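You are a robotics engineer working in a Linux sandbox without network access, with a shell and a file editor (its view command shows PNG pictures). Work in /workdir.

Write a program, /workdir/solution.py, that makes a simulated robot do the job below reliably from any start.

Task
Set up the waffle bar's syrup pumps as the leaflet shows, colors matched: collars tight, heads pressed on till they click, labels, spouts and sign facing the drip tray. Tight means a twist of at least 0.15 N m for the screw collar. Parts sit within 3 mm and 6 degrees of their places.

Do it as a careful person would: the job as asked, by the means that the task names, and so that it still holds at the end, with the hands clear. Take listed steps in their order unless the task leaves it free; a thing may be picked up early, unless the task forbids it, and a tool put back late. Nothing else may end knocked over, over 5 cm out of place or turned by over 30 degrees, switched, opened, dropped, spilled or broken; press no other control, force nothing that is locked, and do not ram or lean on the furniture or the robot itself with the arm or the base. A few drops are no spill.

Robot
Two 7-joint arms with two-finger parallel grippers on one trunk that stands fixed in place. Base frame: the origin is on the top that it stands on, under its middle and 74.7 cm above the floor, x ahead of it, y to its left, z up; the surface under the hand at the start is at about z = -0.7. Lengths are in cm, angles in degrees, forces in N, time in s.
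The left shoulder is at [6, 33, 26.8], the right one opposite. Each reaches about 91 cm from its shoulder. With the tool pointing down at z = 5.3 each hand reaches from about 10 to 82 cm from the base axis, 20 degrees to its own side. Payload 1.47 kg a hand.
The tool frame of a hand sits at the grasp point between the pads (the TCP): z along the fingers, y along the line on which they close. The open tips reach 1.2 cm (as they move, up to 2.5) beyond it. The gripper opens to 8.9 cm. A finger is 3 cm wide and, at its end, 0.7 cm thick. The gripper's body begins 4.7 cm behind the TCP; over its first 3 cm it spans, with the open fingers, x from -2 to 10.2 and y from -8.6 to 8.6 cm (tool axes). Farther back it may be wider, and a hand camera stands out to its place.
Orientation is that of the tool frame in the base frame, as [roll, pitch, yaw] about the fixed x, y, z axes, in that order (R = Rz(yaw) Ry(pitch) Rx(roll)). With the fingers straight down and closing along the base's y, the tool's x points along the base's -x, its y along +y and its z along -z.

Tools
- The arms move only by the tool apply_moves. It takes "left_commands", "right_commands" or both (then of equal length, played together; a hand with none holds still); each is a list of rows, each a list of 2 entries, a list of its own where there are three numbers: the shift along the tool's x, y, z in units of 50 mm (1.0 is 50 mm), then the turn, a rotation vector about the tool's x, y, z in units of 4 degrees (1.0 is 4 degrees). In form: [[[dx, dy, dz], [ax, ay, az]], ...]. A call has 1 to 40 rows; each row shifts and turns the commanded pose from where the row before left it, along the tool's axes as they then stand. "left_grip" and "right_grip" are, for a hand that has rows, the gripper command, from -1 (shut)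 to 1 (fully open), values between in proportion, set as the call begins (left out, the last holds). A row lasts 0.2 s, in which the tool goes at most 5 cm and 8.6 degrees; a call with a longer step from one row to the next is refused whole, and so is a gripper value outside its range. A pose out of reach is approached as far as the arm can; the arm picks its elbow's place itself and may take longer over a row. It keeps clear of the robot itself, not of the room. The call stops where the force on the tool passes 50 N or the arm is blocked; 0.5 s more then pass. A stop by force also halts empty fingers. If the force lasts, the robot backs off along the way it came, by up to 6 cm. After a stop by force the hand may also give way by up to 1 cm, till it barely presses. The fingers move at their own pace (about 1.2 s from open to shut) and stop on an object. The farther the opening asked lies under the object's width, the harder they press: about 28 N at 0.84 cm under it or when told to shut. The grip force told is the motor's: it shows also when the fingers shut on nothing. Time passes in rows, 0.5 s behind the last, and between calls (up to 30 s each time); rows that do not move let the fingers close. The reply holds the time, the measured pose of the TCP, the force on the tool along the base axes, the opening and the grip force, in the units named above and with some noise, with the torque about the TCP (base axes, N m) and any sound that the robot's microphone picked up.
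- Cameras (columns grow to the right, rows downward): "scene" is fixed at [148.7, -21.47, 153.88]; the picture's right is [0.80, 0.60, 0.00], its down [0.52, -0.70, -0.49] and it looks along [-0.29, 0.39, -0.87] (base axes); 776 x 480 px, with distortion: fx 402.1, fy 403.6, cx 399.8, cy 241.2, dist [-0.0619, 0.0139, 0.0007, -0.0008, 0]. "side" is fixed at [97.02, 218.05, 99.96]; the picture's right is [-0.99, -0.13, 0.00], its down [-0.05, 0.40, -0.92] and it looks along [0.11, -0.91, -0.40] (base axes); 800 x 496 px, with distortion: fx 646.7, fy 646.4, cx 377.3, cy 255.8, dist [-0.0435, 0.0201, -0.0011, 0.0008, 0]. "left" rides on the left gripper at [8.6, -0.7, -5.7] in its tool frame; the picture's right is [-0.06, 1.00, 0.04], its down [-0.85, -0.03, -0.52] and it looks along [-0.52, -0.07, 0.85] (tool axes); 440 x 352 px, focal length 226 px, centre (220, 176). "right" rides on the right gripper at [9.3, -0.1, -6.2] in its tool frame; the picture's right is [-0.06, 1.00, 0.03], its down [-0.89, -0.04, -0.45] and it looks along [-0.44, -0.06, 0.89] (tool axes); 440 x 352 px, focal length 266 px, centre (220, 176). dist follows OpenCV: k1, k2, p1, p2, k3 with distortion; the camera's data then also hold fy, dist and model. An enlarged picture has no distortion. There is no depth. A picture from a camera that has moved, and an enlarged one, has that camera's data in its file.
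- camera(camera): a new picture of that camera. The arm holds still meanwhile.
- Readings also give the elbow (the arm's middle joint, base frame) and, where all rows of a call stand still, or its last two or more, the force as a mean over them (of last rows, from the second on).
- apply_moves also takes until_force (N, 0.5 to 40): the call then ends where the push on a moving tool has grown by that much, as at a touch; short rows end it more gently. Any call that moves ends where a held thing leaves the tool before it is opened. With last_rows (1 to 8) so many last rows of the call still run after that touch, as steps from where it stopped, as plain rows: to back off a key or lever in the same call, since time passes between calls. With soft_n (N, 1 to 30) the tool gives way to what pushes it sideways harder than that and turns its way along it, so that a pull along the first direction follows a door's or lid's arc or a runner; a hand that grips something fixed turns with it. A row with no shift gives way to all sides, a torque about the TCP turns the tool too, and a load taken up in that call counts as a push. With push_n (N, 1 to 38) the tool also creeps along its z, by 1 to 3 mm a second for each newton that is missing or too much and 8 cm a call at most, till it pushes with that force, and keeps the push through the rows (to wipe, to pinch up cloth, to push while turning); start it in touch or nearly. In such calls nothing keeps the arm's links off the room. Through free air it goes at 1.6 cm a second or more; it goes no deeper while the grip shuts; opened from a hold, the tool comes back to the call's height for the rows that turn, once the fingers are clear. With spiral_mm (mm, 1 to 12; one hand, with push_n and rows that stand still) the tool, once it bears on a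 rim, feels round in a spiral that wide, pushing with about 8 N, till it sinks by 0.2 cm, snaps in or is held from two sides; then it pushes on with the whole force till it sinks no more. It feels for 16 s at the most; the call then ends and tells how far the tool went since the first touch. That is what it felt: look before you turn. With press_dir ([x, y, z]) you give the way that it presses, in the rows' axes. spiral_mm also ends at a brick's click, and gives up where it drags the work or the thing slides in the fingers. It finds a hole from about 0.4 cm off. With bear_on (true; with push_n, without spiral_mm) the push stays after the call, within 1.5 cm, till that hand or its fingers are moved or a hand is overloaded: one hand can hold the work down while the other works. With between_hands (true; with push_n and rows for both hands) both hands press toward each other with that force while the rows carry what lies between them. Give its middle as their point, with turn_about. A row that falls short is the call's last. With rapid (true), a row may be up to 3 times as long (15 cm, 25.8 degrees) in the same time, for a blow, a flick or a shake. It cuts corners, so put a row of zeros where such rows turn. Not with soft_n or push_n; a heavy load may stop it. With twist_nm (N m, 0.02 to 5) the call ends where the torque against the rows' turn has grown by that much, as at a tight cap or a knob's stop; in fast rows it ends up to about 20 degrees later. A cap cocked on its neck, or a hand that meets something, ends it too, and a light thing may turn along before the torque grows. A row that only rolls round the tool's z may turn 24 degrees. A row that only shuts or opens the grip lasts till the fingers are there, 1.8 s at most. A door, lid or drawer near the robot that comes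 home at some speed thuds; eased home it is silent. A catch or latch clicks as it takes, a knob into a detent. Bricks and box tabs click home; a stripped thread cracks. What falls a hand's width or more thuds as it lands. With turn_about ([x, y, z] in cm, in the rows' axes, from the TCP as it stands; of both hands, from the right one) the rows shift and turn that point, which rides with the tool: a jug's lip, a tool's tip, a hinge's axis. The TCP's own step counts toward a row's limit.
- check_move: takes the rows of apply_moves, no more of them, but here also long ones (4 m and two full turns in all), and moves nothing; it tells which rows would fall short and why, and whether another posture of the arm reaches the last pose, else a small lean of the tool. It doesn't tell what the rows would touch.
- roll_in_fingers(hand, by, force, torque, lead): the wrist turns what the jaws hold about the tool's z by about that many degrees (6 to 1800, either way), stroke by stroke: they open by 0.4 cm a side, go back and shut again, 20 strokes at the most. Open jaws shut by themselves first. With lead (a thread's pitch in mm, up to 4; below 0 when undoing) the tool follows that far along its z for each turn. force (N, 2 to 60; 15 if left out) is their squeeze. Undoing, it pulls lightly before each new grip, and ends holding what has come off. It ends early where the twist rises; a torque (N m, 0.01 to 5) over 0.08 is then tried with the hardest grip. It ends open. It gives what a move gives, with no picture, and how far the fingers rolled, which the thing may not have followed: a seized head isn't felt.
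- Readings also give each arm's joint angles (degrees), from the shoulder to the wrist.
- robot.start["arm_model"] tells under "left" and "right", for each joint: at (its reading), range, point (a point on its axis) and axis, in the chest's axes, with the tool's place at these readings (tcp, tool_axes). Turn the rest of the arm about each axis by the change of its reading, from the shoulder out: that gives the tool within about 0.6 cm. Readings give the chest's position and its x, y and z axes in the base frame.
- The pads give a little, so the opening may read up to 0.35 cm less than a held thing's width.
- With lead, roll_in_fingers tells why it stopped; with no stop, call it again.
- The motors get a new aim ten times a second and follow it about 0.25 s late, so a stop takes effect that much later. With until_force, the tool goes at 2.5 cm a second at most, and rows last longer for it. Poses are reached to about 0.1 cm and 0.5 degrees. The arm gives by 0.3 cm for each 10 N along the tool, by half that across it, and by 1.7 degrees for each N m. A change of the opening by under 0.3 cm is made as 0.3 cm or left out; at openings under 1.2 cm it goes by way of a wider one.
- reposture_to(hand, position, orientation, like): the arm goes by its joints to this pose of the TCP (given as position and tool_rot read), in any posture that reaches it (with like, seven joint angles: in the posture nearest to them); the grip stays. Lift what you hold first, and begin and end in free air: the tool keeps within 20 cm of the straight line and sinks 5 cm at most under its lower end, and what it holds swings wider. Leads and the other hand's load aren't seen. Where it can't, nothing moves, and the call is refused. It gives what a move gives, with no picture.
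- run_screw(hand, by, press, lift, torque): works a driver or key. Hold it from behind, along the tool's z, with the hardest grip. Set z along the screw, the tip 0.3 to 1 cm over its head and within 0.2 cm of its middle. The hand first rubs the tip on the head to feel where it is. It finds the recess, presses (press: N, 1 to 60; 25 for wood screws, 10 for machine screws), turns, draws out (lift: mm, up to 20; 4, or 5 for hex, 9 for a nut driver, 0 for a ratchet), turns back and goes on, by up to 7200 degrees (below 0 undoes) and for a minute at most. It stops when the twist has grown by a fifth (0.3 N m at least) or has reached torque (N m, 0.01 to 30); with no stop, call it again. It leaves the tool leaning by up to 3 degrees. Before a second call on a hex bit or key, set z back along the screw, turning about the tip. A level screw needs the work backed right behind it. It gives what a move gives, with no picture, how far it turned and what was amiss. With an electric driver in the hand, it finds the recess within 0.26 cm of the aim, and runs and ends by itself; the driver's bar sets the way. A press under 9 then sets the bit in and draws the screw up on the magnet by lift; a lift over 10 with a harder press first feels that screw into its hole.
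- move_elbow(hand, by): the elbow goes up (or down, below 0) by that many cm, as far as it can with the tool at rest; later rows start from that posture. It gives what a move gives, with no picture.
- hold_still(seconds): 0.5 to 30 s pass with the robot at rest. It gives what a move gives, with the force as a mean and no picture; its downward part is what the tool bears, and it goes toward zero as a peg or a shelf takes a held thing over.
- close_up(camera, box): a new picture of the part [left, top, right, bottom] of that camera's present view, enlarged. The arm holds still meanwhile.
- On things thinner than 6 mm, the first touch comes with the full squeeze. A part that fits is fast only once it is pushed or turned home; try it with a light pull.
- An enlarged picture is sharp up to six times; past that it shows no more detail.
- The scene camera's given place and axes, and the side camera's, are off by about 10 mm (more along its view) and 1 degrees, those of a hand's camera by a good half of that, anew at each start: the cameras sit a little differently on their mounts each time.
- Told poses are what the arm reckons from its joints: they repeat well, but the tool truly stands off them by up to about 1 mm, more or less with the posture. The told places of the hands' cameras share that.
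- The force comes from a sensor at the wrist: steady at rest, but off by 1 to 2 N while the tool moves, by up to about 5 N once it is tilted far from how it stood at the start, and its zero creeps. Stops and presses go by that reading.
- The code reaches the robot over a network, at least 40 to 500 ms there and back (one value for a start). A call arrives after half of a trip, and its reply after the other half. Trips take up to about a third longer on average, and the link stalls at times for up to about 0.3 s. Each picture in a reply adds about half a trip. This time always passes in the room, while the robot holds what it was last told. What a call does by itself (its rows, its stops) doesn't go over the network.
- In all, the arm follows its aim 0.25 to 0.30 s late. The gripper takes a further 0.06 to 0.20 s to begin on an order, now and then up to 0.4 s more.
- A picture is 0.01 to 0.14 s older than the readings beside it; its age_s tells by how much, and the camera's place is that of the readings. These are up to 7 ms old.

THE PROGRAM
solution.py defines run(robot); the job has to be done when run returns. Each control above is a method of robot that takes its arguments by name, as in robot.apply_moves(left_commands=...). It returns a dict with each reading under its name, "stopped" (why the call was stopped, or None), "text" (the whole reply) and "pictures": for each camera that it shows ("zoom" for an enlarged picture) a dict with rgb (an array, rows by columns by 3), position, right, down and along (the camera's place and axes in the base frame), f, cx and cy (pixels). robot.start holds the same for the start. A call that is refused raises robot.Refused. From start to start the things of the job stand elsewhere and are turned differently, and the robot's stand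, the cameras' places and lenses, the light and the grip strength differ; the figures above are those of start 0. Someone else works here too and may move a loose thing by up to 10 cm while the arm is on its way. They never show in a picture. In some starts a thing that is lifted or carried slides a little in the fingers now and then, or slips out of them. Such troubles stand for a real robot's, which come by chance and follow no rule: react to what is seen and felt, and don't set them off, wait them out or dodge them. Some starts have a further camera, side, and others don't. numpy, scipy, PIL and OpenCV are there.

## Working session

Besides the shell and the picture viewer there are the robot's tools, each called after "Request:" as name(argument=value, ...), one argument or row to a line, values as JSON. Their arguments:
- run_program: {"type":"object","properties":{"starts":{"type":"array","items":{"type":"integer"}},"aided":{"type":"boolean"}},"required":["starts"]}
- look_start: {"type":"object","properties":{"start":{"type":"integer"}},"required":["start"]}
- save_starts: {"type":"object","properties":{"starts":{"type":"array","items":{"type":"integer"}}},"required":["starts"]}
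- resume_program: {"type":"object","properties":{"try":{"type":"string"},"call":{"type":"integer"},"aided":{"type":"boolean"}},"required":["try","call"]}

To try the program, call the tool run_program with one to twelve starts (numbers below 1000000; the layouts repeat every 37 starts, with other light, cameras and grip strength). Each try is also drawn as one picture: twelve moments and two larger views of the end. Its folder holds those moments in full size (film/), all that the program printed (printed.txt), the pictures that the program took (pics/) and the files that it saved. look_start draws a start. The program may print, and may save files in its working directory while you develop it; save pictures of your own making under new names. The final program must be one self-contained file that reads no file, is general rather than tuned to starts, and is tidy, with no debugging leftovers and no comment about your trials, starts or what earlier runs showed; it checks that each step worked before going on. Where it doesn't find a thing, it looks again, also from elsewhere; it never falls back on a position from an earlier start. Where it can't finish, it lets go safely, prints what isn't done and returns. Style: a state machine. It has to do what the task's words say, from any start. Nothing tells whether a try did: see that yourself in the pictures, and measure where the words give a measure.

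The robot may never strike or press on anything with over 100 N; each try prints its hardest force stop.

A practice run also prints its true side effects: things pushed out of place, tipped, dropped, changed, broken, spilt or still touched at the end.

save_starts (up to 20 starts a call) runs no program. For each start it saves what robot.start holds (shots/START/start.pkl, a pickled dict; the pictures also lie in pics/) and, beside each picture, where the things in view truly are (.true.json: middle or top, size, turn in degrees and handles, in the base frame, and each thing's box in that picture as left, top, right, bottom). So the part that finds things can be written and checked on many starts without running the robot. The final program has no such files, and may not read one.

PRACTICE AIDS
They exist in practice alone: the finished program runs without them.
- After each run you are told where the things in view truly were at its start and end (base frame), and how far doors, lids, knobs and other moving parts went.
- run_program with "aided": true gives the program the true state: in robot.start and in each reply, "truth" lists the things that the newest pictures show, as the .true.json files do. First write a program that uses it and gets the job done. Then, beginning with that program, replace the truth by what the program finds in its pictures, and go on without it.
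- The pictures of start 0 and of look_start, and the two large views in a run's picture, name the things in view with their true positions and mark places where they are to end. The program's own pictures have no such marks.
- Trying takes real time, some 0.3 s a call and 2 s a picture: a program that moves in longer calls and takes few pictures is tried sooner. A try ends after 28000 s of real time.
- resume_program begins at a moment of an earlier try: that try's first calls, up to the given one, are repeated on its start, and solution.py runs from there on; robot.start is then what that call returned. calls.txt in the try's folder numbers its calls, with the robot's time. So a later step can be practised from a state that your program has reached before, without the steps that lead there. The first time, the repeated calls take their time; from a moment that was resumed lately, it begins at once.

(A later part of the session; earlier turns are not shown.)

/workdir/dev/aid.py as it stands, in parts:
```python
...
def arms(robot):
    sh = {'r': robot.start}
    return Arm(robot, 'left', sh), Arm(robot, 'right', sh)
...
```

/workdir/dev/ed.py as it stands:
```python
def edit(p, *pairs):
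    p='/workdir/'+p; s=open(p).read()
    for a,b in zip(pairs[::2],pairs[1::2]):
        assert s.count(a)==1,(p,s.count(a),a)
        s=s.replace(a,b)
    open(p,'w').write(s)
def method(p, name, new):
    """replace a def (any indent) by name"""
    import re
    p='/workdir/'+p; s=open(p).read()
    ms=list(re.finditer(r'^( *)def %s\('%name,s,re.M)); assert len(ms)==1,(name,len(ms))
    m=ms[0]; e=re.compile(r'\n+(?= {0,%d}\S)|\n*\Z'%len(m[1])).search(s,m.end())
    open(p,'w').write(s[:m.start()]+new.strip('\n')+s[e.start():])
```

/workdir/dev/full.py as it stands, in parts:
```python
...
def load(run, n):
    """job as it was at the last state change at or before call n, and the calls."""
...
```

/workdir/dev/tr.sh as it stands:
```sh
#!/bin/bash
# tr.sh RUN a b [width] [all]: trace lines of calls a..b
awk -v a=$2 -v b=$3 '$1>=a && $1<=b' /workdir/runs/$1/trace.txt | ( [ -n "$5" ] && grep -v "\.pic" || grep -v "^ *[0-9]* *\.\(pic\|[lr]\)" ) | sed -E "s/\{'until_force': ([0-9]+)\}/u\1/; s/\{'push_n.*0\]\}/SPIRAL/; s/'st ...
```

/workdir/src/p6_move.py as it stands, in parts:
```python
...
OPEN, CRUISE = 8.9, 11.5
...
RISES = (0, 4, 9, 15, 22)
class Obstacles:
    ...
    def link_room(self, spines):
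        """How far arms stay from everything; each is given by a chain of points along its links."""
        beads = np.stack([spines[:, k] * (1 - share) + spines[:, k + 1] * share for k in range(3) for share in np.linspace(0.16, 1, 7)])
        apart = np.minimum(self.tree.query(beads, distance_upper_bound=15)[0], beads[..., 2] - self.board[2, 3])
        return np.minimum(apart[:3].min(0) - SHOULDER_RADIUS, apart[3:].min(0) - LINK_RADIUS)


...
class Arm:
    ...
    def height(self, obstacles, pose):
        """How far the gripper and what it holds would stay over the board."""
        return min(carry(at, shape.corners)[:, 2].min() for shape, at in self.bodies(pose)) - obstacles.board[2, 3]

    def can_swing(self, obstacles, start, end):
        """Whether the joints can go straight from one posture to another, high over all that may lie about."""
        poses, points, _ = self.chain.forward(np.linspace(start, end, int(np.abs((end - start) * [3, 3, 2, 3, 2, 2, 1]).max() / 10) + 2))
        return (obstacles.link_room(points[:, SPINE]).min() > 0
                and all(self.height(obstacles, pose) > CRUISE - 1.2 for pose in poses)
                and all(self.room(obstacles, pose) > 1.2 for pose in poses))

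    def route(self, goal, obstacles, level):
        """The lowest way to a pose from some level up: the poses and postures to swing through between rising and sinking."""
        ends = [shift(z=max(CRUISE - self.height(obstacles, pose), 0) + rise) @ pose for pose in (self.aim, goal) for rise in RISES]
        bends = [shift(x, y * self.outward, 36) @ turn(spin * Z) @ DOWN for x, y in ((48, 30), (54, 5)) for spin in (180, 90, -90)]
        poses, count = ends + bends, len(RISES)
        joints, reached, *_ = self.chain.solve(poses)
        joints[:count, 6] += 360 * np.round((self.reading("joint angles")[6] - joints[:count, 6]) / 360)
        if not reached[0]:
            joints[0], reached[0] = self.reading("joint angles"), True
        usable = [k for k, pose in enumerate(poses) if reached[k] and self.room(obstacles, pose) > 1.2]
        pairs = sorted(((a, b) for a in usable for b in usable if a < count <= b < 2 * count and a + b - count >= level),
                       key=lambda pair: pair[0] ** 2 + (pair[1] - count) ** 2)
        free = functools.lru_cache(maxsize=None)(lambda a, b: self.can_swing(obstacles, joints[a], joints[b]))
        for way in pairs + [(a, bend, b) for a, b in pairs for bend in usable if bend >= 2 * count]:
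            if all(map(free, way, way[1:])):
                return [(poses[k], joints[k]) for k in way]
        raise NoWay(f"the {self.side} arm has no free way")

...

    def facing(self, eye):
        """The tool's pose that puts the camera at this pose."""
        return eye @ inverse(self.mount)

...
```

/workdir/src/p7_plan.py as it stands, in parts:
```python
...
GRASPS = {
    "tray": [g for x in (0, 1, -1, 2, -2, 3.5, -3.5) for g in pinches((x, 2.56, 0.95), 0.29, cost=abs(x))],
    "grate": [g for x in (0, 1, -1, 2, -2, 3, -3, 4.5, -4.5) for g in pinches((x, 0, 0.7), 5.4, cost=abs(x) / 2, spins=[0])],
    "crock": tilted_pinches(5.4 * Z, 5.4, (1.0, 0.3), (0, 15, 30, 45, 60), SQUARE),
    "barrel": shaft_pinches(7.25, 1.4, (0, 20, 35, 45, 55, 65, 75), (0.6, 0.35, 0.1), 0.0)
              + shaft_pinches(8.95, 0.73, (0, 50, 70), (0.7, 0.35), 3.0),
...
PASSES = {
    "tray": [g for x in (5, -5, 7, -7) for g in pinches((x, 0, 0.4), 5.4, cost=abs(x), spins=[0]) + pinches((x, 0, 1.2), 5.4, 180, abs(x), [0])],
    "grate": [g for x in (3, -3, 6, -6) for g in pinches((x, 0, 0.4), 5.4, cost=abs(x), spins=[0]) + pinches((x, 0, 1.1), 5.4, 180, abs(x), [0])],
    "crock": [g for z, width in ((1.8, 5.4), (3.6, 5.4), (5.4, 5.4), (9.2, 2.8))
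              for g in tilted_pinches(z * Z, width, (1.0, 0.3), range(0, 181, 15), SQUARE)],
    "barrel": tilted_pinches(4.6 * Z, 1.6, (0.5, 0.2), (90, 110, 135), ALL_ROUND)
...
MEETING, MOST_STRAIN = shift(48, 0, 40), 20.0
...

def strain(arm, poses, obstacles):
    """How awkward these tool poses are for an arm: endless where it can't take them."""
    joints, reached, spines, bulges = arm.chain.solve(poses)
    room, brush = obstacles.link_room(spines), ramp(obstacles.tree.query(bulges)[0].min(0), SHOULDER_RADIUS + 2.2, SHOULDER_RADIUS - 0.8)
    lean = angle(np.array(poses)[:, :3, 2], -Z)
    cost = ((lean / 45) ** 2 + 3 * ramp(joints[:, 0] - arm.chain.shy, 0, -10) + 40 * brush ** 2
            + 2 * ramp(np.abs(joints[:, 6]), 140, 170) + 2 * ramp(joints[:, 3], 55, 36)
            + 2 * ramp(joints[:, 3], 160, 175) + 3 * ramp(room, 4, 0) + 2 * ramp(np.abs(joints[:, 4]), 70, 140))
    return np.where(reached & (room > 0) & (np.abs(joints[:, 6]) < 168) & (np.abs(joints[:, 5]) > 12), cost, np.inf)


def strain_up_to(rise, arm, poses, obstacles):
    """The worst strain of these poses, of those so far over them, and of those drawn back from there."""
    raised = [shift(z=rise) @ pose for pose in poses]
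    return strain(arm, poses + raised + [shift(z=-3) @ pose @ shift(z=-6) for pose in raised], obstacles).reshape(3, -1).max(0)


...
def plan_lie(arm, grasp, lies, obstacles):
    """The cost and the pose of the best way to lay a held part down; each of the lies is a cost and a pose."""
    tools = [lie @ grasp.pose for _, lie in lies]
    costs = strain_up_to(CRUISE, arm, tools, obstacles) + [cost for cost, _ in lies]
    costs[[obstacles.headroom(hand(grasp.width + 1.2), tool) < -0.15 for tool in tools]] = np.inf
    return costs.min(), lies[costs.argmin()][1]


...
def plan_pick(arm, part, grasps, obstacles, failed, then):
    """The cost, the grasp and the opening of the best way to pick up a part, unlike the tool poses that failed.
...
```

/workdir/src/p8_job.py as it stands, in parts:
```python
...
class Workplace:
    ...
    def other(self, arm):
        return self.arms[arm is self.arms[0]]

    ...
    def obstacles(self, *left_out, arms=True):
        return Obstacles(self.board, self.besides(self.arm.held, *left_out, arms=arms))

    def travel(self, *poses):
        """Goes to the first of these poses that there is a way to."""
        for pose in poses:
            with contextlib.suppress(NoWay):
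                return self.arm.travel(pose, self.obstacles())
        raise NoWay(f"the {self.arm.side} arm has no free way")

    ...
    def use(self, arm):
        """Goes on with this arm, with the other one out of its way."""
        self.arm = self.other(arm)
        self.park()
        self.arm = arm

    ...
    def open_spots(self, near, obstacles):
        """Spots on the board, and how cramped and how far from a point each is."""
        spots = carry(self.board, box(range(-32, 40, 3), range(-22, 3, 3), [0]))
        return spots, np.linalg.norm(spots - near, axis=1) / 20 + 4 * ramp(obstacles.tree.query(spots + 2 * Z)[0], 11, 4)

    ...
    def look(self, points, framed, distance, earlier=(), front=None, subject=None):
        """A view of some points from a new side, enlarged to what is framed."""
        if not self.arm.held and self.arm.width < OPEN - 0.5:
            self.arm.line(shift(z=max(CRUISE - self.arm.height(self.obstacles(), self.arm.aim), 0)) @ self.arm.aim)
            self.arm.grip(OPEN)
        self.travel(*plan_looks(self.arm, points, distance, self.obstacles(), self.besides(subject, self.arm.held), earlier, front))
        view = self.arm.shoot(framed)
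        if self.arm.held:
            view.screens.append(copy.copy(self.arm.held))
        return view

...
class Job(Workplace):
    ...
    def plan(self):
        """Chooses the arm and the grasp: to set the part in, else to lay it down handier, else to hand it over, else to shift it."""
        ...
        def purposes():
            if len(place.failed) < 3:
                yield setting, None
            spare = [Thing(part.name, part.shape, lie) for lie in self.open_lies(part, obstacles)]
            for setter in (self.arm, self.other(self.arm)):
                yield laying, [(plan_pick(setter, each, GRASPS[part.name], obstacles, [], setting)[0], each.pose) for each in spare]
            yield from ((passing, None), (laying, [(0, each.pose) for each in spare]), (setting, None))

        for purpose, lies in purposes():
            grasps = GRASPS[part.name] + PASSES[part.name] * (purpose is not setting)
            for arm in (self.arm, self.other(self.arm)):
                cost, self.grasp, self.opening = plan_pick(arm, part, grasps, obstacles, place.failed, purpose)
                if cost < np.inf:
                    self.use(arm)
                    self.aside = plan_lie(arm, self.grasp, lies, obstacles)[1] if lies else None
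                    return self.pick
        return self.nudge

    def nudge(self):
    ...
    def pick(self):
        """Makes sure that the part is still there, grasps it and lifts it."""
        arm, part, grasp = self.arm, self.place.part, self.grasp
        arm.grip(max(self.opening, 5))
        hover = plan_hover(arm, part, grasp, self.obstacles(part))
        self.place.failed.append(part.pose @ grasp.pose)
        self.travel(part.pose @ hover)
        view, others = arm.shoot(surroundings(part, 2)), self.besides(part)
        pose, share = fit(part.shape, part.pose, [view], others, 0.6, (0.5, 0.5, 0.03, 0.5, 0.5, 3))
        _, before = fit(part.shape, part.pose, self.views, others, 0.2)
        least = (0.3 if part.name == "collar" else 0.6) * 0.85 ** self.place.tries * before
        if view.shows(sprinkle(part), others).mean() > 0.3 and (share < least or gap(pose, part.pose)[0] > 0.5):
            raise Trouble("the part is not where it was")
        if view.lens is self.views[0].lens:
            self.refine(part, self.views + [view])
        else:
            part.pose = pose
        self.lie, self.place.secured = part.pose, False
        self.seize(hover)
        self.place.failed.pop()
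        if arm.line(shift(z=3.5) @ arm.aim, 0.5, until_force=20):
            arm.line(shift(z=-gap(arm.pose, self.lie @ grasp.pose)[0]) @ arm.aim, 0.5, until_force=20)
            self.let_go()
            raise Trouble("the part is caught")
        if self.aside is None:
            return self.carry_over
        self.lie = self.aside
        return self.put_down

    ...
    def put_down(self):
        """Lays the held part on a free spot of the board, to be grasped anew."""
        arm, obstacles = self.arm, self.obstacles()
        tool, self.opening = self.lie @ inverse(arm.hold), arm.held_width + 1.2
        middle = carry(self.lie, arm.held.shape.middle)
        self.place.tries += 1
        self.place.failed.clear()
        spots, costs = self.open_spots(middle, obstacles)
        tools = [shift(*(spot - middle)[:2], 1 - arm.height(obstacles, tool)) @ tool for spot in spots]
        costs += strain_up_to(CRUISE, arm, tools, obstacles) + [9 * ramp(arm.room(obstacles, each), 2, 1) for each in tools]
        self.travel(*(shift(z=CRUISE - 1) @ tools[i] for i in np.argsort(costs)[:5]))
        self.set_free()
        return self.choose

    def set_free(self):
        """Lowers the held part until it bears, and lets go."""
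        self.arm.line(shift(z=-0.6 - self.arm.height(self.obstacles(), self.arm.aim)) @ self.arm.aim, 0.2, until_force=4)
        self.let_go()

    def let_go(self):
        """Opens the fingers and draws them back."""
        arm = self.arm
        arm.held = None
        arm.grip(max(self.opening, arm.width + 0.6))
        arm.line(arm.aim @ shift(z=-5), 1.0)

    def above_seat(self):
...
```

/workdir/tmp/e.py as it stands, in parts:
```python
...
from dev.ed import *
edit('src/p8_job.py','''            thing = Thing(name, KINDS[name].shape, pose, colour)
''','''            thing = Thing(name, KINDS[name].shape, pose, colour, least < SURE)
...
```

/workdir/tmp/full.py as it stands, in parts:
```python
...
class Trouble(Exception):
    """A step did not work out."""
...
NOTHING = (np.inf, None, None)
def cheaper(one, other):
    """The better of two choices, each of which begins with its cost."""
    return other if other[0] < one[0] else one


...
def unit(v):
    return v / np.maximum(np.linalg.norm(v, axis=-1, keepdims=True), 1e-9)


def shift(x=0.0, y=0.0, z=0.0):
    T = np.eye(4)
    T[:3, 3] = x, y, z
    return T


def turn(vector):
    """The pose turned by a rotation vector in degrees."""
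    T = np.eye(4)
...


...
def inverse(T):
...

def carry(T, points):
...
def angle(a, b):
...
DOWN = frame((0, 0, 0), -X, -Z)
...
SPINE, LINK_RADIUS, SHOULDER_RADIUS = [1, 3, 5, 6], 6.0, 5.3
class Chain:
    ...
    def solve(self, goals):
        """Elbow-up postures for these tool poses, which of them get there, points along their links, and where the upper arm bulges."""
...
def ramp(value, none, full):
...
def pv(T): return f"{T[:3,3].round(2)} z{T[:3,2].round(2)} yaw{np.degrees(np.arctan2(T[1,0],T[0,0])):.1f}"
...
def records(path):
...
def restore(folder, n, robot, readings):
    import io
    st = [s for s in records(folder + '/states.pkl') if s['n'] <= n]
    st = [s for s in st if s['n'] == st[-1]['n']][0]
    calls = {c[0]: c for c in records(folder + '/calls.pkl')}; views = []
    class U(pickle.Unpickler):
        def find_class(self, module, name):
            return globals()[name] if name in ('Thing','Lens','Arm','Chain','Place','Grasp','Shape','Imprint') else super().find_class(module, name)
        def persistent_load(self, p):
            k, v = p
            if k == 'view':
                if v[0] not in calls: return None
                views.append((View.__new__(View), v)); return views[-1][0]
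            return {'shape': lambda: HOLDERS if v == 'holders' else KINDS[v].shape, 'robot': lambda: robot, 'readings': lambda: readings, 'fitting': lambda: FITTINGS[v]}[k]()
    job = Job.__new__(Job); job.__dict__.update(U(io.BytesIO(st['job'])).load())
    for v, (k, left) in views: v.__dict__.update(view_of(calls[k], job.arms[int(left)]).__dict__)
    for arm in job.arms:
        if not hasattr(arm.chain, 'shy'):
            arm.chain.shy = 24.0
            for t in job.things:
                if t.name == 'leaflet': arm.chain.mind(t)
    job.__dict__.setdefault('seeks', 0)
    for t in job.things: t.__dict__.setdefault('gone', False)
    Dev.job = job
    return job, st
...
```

```bash
cd /workdir && dev/tr.sh 033_start427 604 632 170 all | head -50; python - <<'E'
from dev.full import *
calls={c[0]:c for c in records('runs/033_start427/calls.pkl')}
prev=None
for k in sorted(calls):
    r=calls[k][3]
    if isinstance(r,dict):
        for t in r.get('truth') or []:
            if 'blue' in t['name'] and 'head' in t['name'] and t['centre']!=prev: prev=t['centre']; print(k,t['name'],t['centre'],t.get('tilt'))
print(max(calls))
E
tail -5 runs/033_start427/printed.txt
```

```text
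 604 .l apply 7 u20 [35.32, 47.54, 6.36] [179.8, -0.1, 60.3] F [0.1, -0.2, -0.4] w 2.76 
 605 .l apply 5 [35.23, 47.48, 14.94] [179.9, -0.1, 60.3] F [-0.1, 0.0, -0.8] w 2.76 
 606 .l apply 3 [35.34, 45.42, 16.36] [-166.5, -6.5, 59.5] F [0.0, -0.1, -0.3] w 2.76 
 607 .l apply 1 {'left_grip': -0.04} [35.35, 45.41, 16.37] [-166.5, -6.5, 59.4] F [-0.1, -0.3, -0.3] w 4.25 
 607 == recover [blue head] left 2380s
 608 !l apply 1 {'left_grip': 0.12} [35.36, 45.41, 16.36] [-166.5, -6.5, 59.4] F [0.0, -0.3, -0.3] w 5.04 {'heard': 'thud'}
 609 .l apply 5 [36.08, 44.42, 21.19] [-166.6, -6.5, 59.4] F [0.2, -0.3, -0.3] w 5.04 
 609 == choose [blue head] left 2382s
 609 == locate [blue head] left 2382s
 609 == trace [blue head] left 2382s
 610 .l apply 1 [36.08, 44.41, 21.18] [-166.5, -6.5, 59.4] F [0.1, -0.2, -0.3] w 5.04 
 611 .l apply 1 {'left_grip': 1.0} [36.08, 44.41, 21.17] [-166.5, -6.5, 59.4] F [0.0, -0.3, -0.1] w 8.88 
 612 .l repos 0 [38.39, 53.41, 17.44] [175.6, 17.2, 55.2] F [0.1, 0.0, -0.2] w 8.88 
 614 .l repos 0 [42.33, 38.22, 17.41] [175.8, 17.3, -45.1] F [-0.2, -0.8, -0.3] w 8.88 
 616 .l repos 0 [29.37, 39.08, 19.16] [176.6, 5.0, -144.9] F [0.5, -0.3, -0.3] w 8.88 
 617 search head blue [0.04, 0.01, 0.0, 0.0] [28.47 26.26 8.75] z[0.33 -0.8 0.5 ] yaw-1.6 ERR[-29.56 -5.94 6.39] tilt 59.8/0 yaw 96.0 0.5s
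 618 .l repos 0 [25.72, 50.05, 17.36] [175.7, 17.3, 135.3] F [-0.3, -0.2, -0.4] w 8.88 
 620 .l repos 0 [41.3, 51.27, 17.41] [175.7, 17.2, 35.1] F [-0.1, -0.6, -0.9] w 8.88 
 622 .l repos 0 [33.05, 34.02, 17.32] [175.6, 17.2, -105.2] F [0.3, -0.1, -0.4] w 8.88 
 623 search head blue [0.06, 0.0, 0.0] [27.74 24.92 7.08] z[-0.27 -0.09 0.96] yaw59.1 ERR[-28.46 -6.27 6.95] tilt 16.5/0 yaw 96.0 0.8s
 624 .l repos 0 [43.84, 41.46, 17.4] [175.8, 17.0, -24.8] F [0.5, -0.5, -0.2] w 8.88 
 626 .l repos 0 [28.23, 52.48, 17.41] [175.6, 17.0, 115.1] F [-0.2, -0.2, -0.4] w 8.88 
 628 .l repos 0 [29.65, 34.95, 17.39] [175.5, 17.1, -125.1] F [-0.1, 0.2, -0.4] w 8.88 
 629 search head blue [0.13, 0.09, 0.06, 0.05] [24.56 16.17 3.81] z[0.02 0.01 1. ] yaw-13.3 ERR[-16.27 22.34 -9. ] tilt 1.6/1 yaw 93.0 2.3s
 629 == choose [blue head] left 2422s
 629 == seek [blue head] left 2422s
 630 .l repos 0 [30.6, 21.93, 17.47] [175.4, 17.3, -125.0] F [0.2, -0.2, 0.0] w 8.88 
 632 .l repos 0 [44.81, 28.46, 17.39] [175.5, 17.2, -24.9] F [-0.1, -0.3, -0.2] w 8.88 
0 blue pump head [34.2, 45.8, 0.9] 0
604 blue pump head [34.3, 45.8, 4.4] 0
605 blue pump head [34.2, 45.7, 13.0] 0
606 blue pump head [34.0, 44.1, 14.3] 15
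607 blue pump head [20.0, 69.9, -14.3] 161
608 blue pump head [-37.9, 62.0, -73.3] 75
609 blue pump head [-38.0, 61.7, -73.4] 75
1143
orange pump's collar: the part slipped (DEV)
orange pump's collar: the part is not where it was
blue pump's head: the part slipped (DEV)
Not done: blue pump's head, sign.
mem 301 calls 1143 pics 425 real 3582s cpu 474s
```

```bash
cd /workdir && cat dev/ed.py && sed -n 1,95p src/p1_base.py
```

```text
def edit(p, *pairs):
    p='/workdir/'+p; s=open(p).read()
    for a,b in zip(pairs[::2],pairs[1::2]):
        assert s.count(a)==1,(p,s.count(a),a)
        s=s.replace(a,b)
    open(p,'w').write(s)
def method(p, name, new):
    """replace a def (any indent) by name"""
    import re
    p='/workdir/'+p; s=open(p).read()
    ms=list(re.finditer(r'^( *)def %s\('%name,s,re.M)); assert len(ms)==1,(name,len(ms))
    m=ms[0]; e=re.compile(r'\n+(?= {0,%d}\S)|\n*\Z'%len(m[1])).search(s,m.end())
    open(p,'w').write(s[:m.start()]+new.strip('\n')+s[e.start():])
"""Set up the waffle bar's syrup pumps.

Lengths are in cm, angles in degrees, forces in N; a pose is a 4 x 4 matrix in the base frame.
"""
import contextlib
import copy
import functools
import itertools

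import cv2
import numpy as np
from scipy.spatial import ConvexHull, cKDTree
from scipy.spatial.transform import Rotation

X, Y, Z = np.eye(3)


class Trouble(Exception):
    """A step did not work out."""


class NoWay(Trouble):
    """An arm can't get to a pose."""


NOTHING = (np.inf, None, None)


def cheaper(one, other):
    """The better of two choices, each of which begins with its cost."""
    return other if other[0] < one[0] else one


# ------------------------------------------------------------------ poses

def unit(v):
    return v / np.maximum(np.linalg.norm(v, axis=-1, keepdims=True), 1e-9)


def shift(x=0.0, y=0.0, z=0.0):
    T = np.eye(4)
    T[:3, 3] = x, y, z
    return T


def turn(vector):
    """The pose turned by a rotation vector in degrees."""
    T = np.eye(4)
    T[:3, :3] = cv2.Rodrigues(np.radians(np.asarray(vector, float)))[0]
    return T


def frame(origin, x, z):
    """The pose with this origin and z axis whose x axis lies nearest to x."""
    T = shift(*origin)
    z = unit(np.asarray(z, float))
    y = unit(np.cross(z, x))
    T[:3, :3] = np.column_stack([np.cross(y, z), y, z])
    return T


def placed(T, origin):
    """T's orientation at another origin."""
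    T = T.copy()
    T[:3, 3] = origin
    return T


def inverse(T):
    return placed(placed(T, 0).T, -T[:3, 3] @ T[:3, :3])


def carry(T, points):
    return points @ T[:3, :3].T + T[:3, 3]


def turn_between(A, B):
    """The rotation vector from A to B in A's axes."""
    return Rotation.from_matrix(A[:3, :3].T @ B[:3, :3]).as_rotvec(degrees=True)


def gap(A, B):
    """Distance and angle between two poses."""
    return np.linalg.norm(A[:3, 3] - B[:3, 3]), np.linalg.norm(turn_between(A, B))


def angle(a, b):
    return np.degrees(np.arccos(np.clip(np.sum(unit(a) * unit(b), axis=-1), -1, 1)))


def blend(A, B, share):
    return placed(A @ turn(turn_between(A, B) * share), A[:3, 3] + (B[:3, 3] - A[:3, 3]) * share)


DOWN = frame((0, 0, 0), -X, -Z)
```

```bash
cd /workdir && cat > tmp/e1.py <<'E'
from dev.ed import *
method('src/p7_plan.py','strain','''
def strain(arm, poses, obstacles):
    """How awkward these tool poses are for an arm: endless where it can't take them."""
    joints, reached, spines, bulges = arm.chain.solve(poses)
    room, bulge_room = obstacles.link_room(spines), obstacles.tree.query(bulges)[0].min(0) - SHOULDER_RADIUS
    brush, lean = np.maximum(ramp(bulge_room, 2.2, -0.8), ramp(room, 3.2, 0.5)), angle(np.array(poses)[:, :3, 2], -Z)
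    cost = ((lean / 45) ** 2 + 3 * ramp(joints[:, 0] - arm.chain.shy, 0, -10) + 40 * brush ** 2
            + 2 * ramp(np.abs(joints[:, 6]), 140, 170) + 2 * ramp(joints[:, 3], 55, 36)
            + 2 * ramp(joints[:, 3], 160, 175) + 3 * ramp(room, 4, 0) + 2 * ramp(np.abs(joints[:, 4]), 70, 140))
    clear = (room > 0) & (bulge_room > -0.6)
    return np.where(reached & clear & (np.abs(joints[:, 6]) < 168) & (np.abs(joints[:, 5]) > 12), cost, np.inf)
''')
edit('src/p8_job.py',
'''        for purpose, lies in purposes():
            grasps = GRASPS[part.name] + PASSES[part.name] * (purpose is not setting)
            for arm in (self.arm, self.other(self.arm)):
                cost, self.grasp, self.opening = plan_pick(arm, part, grasps, obstacles, place.failed, purpose)
                if cost < np.inf:
                    self.use(arm)
                    self.aside = plan_lie(arm, self.grasp, lies, obstacles)[1] if lies else None
                    return self.pick
        return self.nudge
''','''        best = NOTHING
        for purpose, lies, arm in ((*each, arm) for each in purposes() for arm in (self.arm, self.other(self.arm))):
            grasps = GRASPS[part.name] + PASSES[part.name] * (purpose is not setting)
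            best = cheaper(best, (*plan_pick(arm, part, grasps, obstacles, place.failed, purpose), arm, lies))
            if best[0] < MOST_STRAIN + 4 * place.tries:
                break
        if best is NOTHING:
            return self.nudge
        _, self.grasp, self.opening, arm, lies = best
        self.use(arm)
        self.aside = plan_lie(arm, self.grasp, lies, obstacles)[1] if lies else None
        return self.pick
''',
'''        tool, self.opening = self.lie @ inverse(arm.hold), arm.held_width + 1.2
        middle = carry(self.lie, arm.held.shape.middle)
        self.place.tries += 1
        self.place.failed.clear()
        spots, costs = self.open_spots(middle, obstacles)
        tools = [shift(*(spot - middle)[:2], 1 - arm.height(obstacles, tool)) @ tool for spot in spots]
        costs += strain_up_to(CRUISE, arm, tools, obstacles) + [9 * ramp(arm.room(obstacles, each), 2, 1) for each in tools]
        self.travel(*(shift(z=CRUISE - 1) @ tools[i] for i in np.argsort(costs)[:5]))
''','''        self.opening = arm.held_width + 1.2
        self.place.tries += 1
        self.place.failed.clear()
        spots, cramps = self.open_spots(carry(self.lie, arm.held.shape.middle), obstacles)
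        for tool in (self.lie @ inverse(arm.hold), turn(90 * Z) @ DOWN):
            middle = carry(tool @ arm.hold, arm.held.shape.middle)
            tools = [shift(*(spot - middle)[:2], 1 - arm.height(obstacles, tool)) @ tool for spot in spots]
            costs = cramps + strain_up_to(CRUISE, arm, tools, obstacles) + [9 * ramp(arm.room(obstacles, each), 2, 1) for each in tools]
            if costs.min() < 2 * MOST_STRAIN:
                break
        self.travel(*(shift(z=CRUISE - 1) @ tools[i] for i in np.argsort(costs)[:5]))
''',
'''        self.arm.line(shift(z=-0.6 - self.arm.height(self.obstacles(), self.arm.aim)) @ self.arm.aim, 0.2, until_force=4)
        self.let_go()
''','''        arm = self.arm
        if "blocked" in str(arm.line(shift(z=-0.6 - arm.height(self.obstacles(), arm.aim)) @ arm.aim, 0.2, until_force=4)):
            raise Trouble(f"the {arm.side} arm is blocked")
        self.let_go()
''',
'''            self.let_go()
        if self.other(arm).held:
''','''            self.let_go()
        arm.edge_out(self.obstacles())
        if self.other(arm).held:
''',
'''            self.arm.line(shift(z=max(CRUISE - self.arm.height(self.obstacles(), self.arm.aim), 0)) @ self.arm.aim)
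''','''            self.arm.line(self.arm.tops(self.obstacles(), self.arm.aim)[0])
''')
edit('src/p6_move.py',
'''    def can_swing(''','''    def tops(self, obstacles, pose):
        """The poses over this one from which to swing, from the cruising height up."""
        return [shift(z=max(CRUISE - self.height(obstacles, pose), 0) + rise) @ pose for rise in RISES]

    def can_swing(''',
'''        ends = [shift(z=max(CRUISE - self.height(obstacles, pose), 0) + rise) @ pose for pose in (self.aim, goal) for rise in RISES]
''','',
'''ends + bends, len(RISES)''','''self.tops(obstacles, self.aim) + self.tops(obstacles, goal) + bends, len(RISES)''',
'''    def facing(''','''    def edge_out(self, obstacles):
        """Edges toward the open while the arm is too stretched or hemmed in to swing from over where it is."""
        for _ in range(4):
            tops = self.tops(obstacles, self.aim)
            joints, reached, *_ = self.chain.solve(tops)
            if any(self.can_swing(obstacles, posture, posture) for posture in joints[reached]):
                break
            self.line(tops[0])
            self.line(shift(*4 * unit((48, 30 * self.outward, 36) - self.aim[:3, 3])) @ self.aim, 0.5, until_force=10)

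    def facing(''')
E
PYTHONPATH=. python tmp/e1.py && cat > dev/t_x.py <<'E'
from dev.full import *
job,calls,st=load('033_start436',698)
arm=job.arms[1]; arm.aim=arm.pose
def line(goal,*a,**k):
    arm.aim=goal; print('line',pv(goal))
arm.line=line
arm.edge_out(job.obstacles())
import dev.full as F
for r,n in (('033_start438',924),('033_start440',778),('033_start442',195),('033_start426',203),('033_start432',427),('033_start432',1094),('032_start404',254)):
    f='runs/'+r; C=records(f+'/calls.pkl'); S=[s for s in records(f+'/states.pkl') if s['name']=='plan' and s['n']<=n][-1:]; rec=F.records
    F.records=lambda p: C if 'calls' in p else S
    job,calls,st=load(r,n); F.records=rec
    job.use=lambda arm: setattr(job,'arm',arm); costs=[]; pp=F.plan_pick
    def spy_(*a):
        x=pp(*a)
        if a[1] is job.place.part: costs.append((a[0].side,round(x[0],1),a[-1].__name__))
        return x
    F.plan_pick=spy_; nxt=job.plan(); F.plan_pick=pp
    print(r,st['n'],job.place.title,job.place.tries,pv(job.place.part.pose),nxt.__name__,costs)
E
OMP_NUM_THREADS=1 python -m dev.t_x
```

```text
line [66.18 22.09 15.52] z[-0.3   0.37 -0.88] yaw-77.1
line [63.63 23.2  18.39] z[-0.3   0.37 -0.88] yaw-77.1
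033_start438 924 sign 3 [ 55.4  -36.23   0.92] z[ 0.09 -1.    0.  ] yaw5.2 g [('right', inf, 'setting'), ('left', inf, 'setting'), ('right', inf, 'laying'), ('left', inf, 'laying'), ('right', inf, 'laying'), ('left', inf, 'laying'), ('right', np.float64(9.1), 'passing')]
033_start440 778 sign 5 [ 51.97 -25.9    0.38] z[ 0.62 -0.79  0.  ] yaw38.1 g [('right', inf, 'setting'), ('left', inf, 'setting'), ('right', np.float64(46.3), 'laying'), ('left', np.float64(45.4), 'laying'), ('right', np.float64(22.0), 'laying')]
033_start442 195 blue pump's crock 1 [ 52.9  -32.8    3.72] z[-0.9   0.43  0.01] yaw65.0 g [('right', np.float64(13.7), 'setting')]
033_start426 203 blue pump's crock 1 [ 56.3  -30.7    2.75] z[-0.08  1.    0.02] yaw4.5 g [('right', inf, 'setting'), ('left', inf, 'setting'), ('right', np.float64(49.6), 'laying'), ('left', np.float64(42.3), 'laying'), ('right', np.float64(18.9), 'laying')]
033_start432 427 blue pump's barrel 0 [60.32 41.1   2.16] z[-0.2   0.97 -0.14] yaw97.8 g [('left', np.float64(27.2), 'setting'), ('right', inf, 'setting'), ('left', np.float64(33.5), 'laying'), ('right', inf, 'laying'), ('left', np.float64(27.3), 'laying'), ('right', inf, 'laying'), ('left', np.float64(12.1), 'passing')]
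033_start432 1094 sign 1 [ 46.39 -22.84   1.08] z[-0.29  0.96  0.  ] yaw16.8 g [('right', inf, 'setting'), ('left', inf, 'setting'), ('right', inf, 'laying'), ('left', inf, 'laying'), ('right', inf, 'laying'), ('left', np.float64(77.5), 'laying'), ('right', np.float64(6.2), 'passing')]
032_start404 254 blue pump's barrel 0 [44.1  39.11  0.88] z[-0.11 -0.98  0.15] yaw80.0 g [('left', inf, 'setting'), ('right', inf, 'setting'), ('left', np.float64(20.9), 'laying'), ('right', inf, 'laying'), ('left', np.float64(22.1), 'laying'), ('right', inf, 'laying'), ('left', inf, 'passing'), ('right', inf, 'passing'), ('left', np.float64(18.3), 'laying')]
```

```bash
cd /workdir && cp -r src old/src_v2_ctx13a && (OMP_NUM_THREADS=1 timeout 560 python -m dev.t_replan '032_*' > tmp/rp32.txt 2>&1 &  OMP_NUM_THREADS=1 timeout 560 python -m dev.t_replan '030_*' > tmp/rp30.txt 2>&1; wait); cat tmp/rp32.txt tmp/rp30.txt | sed "s/ pump's//" | paste -sd' ' | sed 's/ 03/\n03/g; s/  */ /g'
```

```text
032_start372
032_start373 235 orange barrel left->right setting cost 13.0 plans 2 4s 578 blue head left->left laying cost 10.5 plans 41 3s 603 blue head left->left passing cost 7.6 plans 39 5s
032_start376
032_start378
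032_start383 235 orange barrel left->left laying cost 14.8 plans 19 20s
032_start387 112 tray right->right setting cost inf plans 44 6s 300 blue barrel left->left laying cost 9.0 plans 19 12s
032_start388 261 blue barrel left->left laying cost 17.9 plans 19 8s
032_start390 250 blue barrel left->left setting cost 14.2 plans 1 1s
032_start391
032_start394 286 orange barrel left->left laying cost 16.7 plans 37 23s 354 red barrel left->left setting cost 17.0 plans 1 1s
032_start396
032_start404 254 blue barrel left->left laying cost 18.3 plans 41 46s
030_start307
030_start308 236 red crock right->right laying cost 7.4 plans 19 4s
030_start310
030_start311
030_start312
030_start314 113 grate left->left setting cost 11.3 plans 1 0s 241 red crock right->right laying cost 6.7 plans 19 3s 247 red crock right->right laying cost 6.7 plans 19 3s 253 red crock right->right laying cost 6.7 plans 19 3s 259 red crock right->right laying cost 6.7 plans 19 3s 265 red crock right->right laying cost 6.7 plans 19 3s 271 red crock right->right laying cost 6.7 plans 19 3s 277 red crock right->right laying cost 6.7 plans 19 3s 283 red crock right->right laying cost 6.7 plans 19 3s
030_start316
030_start317 571 red head left->left passing cost 6.7 plans 39 3s 595 red head left->left passing cost 6.7 plans 39 3s 619 red head left->left passing cost 6.7 plans 39 3s 643 red head left->left passing cost 6.7 plans 39 3s 667 red head left->left passing cost 6.7 plans 39 3s 691 red head left->left passing cost 6.7 plans 39 3s 715 red head left->left passing cost 6.7 plans 39 3s 739 red head left->left passing cost 6.7 plans 39 4s 763 red head left->left passing cost 6.7 plans 39 3s
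030_start318
030_start319
030_start321 83 grate left->right setting cost 5.0 plans 2 1s 281 blue barrel left->left passing cost 12.6 plans 39 16s 322 red barrel left->left laying cost 19.0 plans 37 21s 346 red barrel left->left setting cost 13.9 plans 1 1s 652 red head left->left setting cost 12.8 plans 1 0s 664 red head left->left setting cost 15.8 plans 1 0s
030_start323 95 grate left->right setting cost 6.0 plans 2 0s
```

```bash
cd /workdir && dev/tr.sh 032_start387 92 135 150 | grep -v "plan_pick.*inf" | head -60; grep -c "hand_over" runs/032_*/trace.txt | paste -sd' ' | sed 's#runs/032_start##g; s#/trace.txt##g'; grep -c "put_down" runs/032_*/trace.txt | paste -sd' ' | sed 's#runs/032_start##g; s#/trace.txt##g'
```

```text
 94 hold 0.87 0.89 vs grasp [-0.03 0. -0.01] [0. 0. 0.] 
 95 == insert [tray] right 726s
 96 !r apply 16 u4 [52.1, -7.46, 3.87] [-179.9, -0.1, 84.7] F [0.0, 0.5, -0.1] w 0.29 {'TOUCH'}
 96 above 0.0
 98 == check [tray] right 734s
 106 caddy 2 share 0.75 [-0.03 0.01] 0.0 stray 0.04 
 106 search tray [1.08] [49.53 -7.22 0.59] z[0.1 -0.01 0.99] yaw-95.4 0.1s
 106 refine tray [49.5 -7.21 0.56] z[0.11 -0.02 0.99] yaw-95.5 
 106 misfit [0.08 0.42 6.48 0.07]
 106 TROUBLE the part does not sit right
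 106 == recover [tray] right 746s
 106 == choose [tray] right 746s
 106 == locate [tray] right 746s
 112 search tray [1.19, 0.64, 0.46, 0.45] [48.77 -7.06 -0.18] z[0.3 -0.04 0.95] yaw84.2 1.9s
 112 refine tray [48.39 -7.39 -0.4 ] z[0.44 -0.05 0.9 ] yaw84.5 
 112 misfit [0.78 2.46 26.3 0.04]
 112 == plan [tray] right 763s
 112 plan_pick right 5.8 [61.94 -28. 3.18] z[0. 0. -1.] yaw-0.0 2.49 0.2s
 112 plan_pick right 5.2 [60.13 -23.63 3.18] z[0. 0. -1.] yaw45.0 2.49 0.2s
 112 plan_pick right 4.8 [59.38 -25.44 3.18] z[0. 0. -1.] yaw90.0 2.49 0.1s
 112 plan_pick right 5.1 [60.13 -27.25 3.18] z[0. 0. -1.] yaw135.0 2.49 0.2s
 112 plan_pick right 5.8 [61.94 -28. 3.18] z[0. 0. -1.] yaw-0.0 2.49 0.1s
 112 plan_pick right 5.2 [60.13 -23.63 3.18] z[0. 0. -1.] yaw45.0 2.49 0.2s
 112 plan_pick right 4.8 [59.38 -25.44 3.18] z[0. 0. -1.] yaw90.0 2.49 0.1s
 112 plan_pick right 5.1 [60.13 -27.25 3.18] z[0. 0. -1.] yaw135.0 2.49 0.2s
 112 plan_pick right 14.2 [60.72 -25.34 5.26] z[-0.44 0.05 -0.9 ] yaw84.5 2.49 0.1s
 112 plan_pick right 11.8 [61.01 -26.24 5.26] z[-0.35 -0.28 -0.9 ] yaw129.5 2.49 0.2s
 112 plan_pick right 6.5 [61.85 -26.66 5.26] z[-0.05 -0.44 -0.9 ] yaw-5.5 2.49 0.2s
 112 plan_pick right 3.0 [59.81 -22.84 2.99] z[0.28 -0.35 -0.9 ] yaw39.5 1.69 0.1s
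 112 plan_pick right 6.1 [62.88 -24.63 5.26] z[0.35 0.28 -0.9 ] yaw-50.5 2.49 0.2s
 112 plan_pick right 7.6 [62.04 -24.21 5.26] z[0.05 0.44 -0.9 ] yaw-5.5 2.49 0.2s
 112 plan_pick right 10.5 [61.14 -24.51 5.26] z[-0.28 0.35 -0.9 ] yaw39.5 2.49 0.1s
 112 == nudge [tray] right 772s
 112 plan_pick right 0.9 [47.7 -8.91 4.1 ] z[0. -0. -1.] yaw-0.0 2.2 0.7s
 116 !r apply 27 u3 [47.73, -8.92, 4.91] [180.0, 0.0, 0.2] F [-0.1, 0.1, 0.3] w 0.0 {'TOUCH'}
 118 == choose [tray] right 801s
 118 == locate [tray] right 801s
 126 search tray [1.27, 0.98, 0.86, 0.66] [49.63 -7.12 0.68] z[0. -0. 1.] yaw-95.2 1.7s
 126 refine tray [49.63 -7.12 0.68] z[0. -0. 1.] yaw-95.2 
 126 misfit [0.14 0.08 0. 0.15]
 126 == choose [tray] right 819s
 126 == locate [grate] right 819s
 132 search grate [1.08, 0.8, 0.72, 0.43] [62.15 -2.36 0.07] z[0.02 -0. 1. ] yaw84.6 2.9s
 132 refine grate [62.14 -2.35 -0.1 ] z[0. -0. 1.] yaw84.7 
 132 misfit [13.48 1.9 0. 0.06]
 132 == plan [grate] right 837s
 132 plan_pick right 7.0 [62.14 -2.35 2.72] z[-0. 0. -1.] yaw84.7 7.6000000000000005 0.8s
 132 == pick [grate] right 838s
372:0 373:2 376:0 378:0 383:0 387:0 388:0 390:0 391:0 394:0 396:0 404:0
372:0 373:1 376:0 378:0 383:1 387:1 388:0 390:0 391:0 394:0 396:0 404:1
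```

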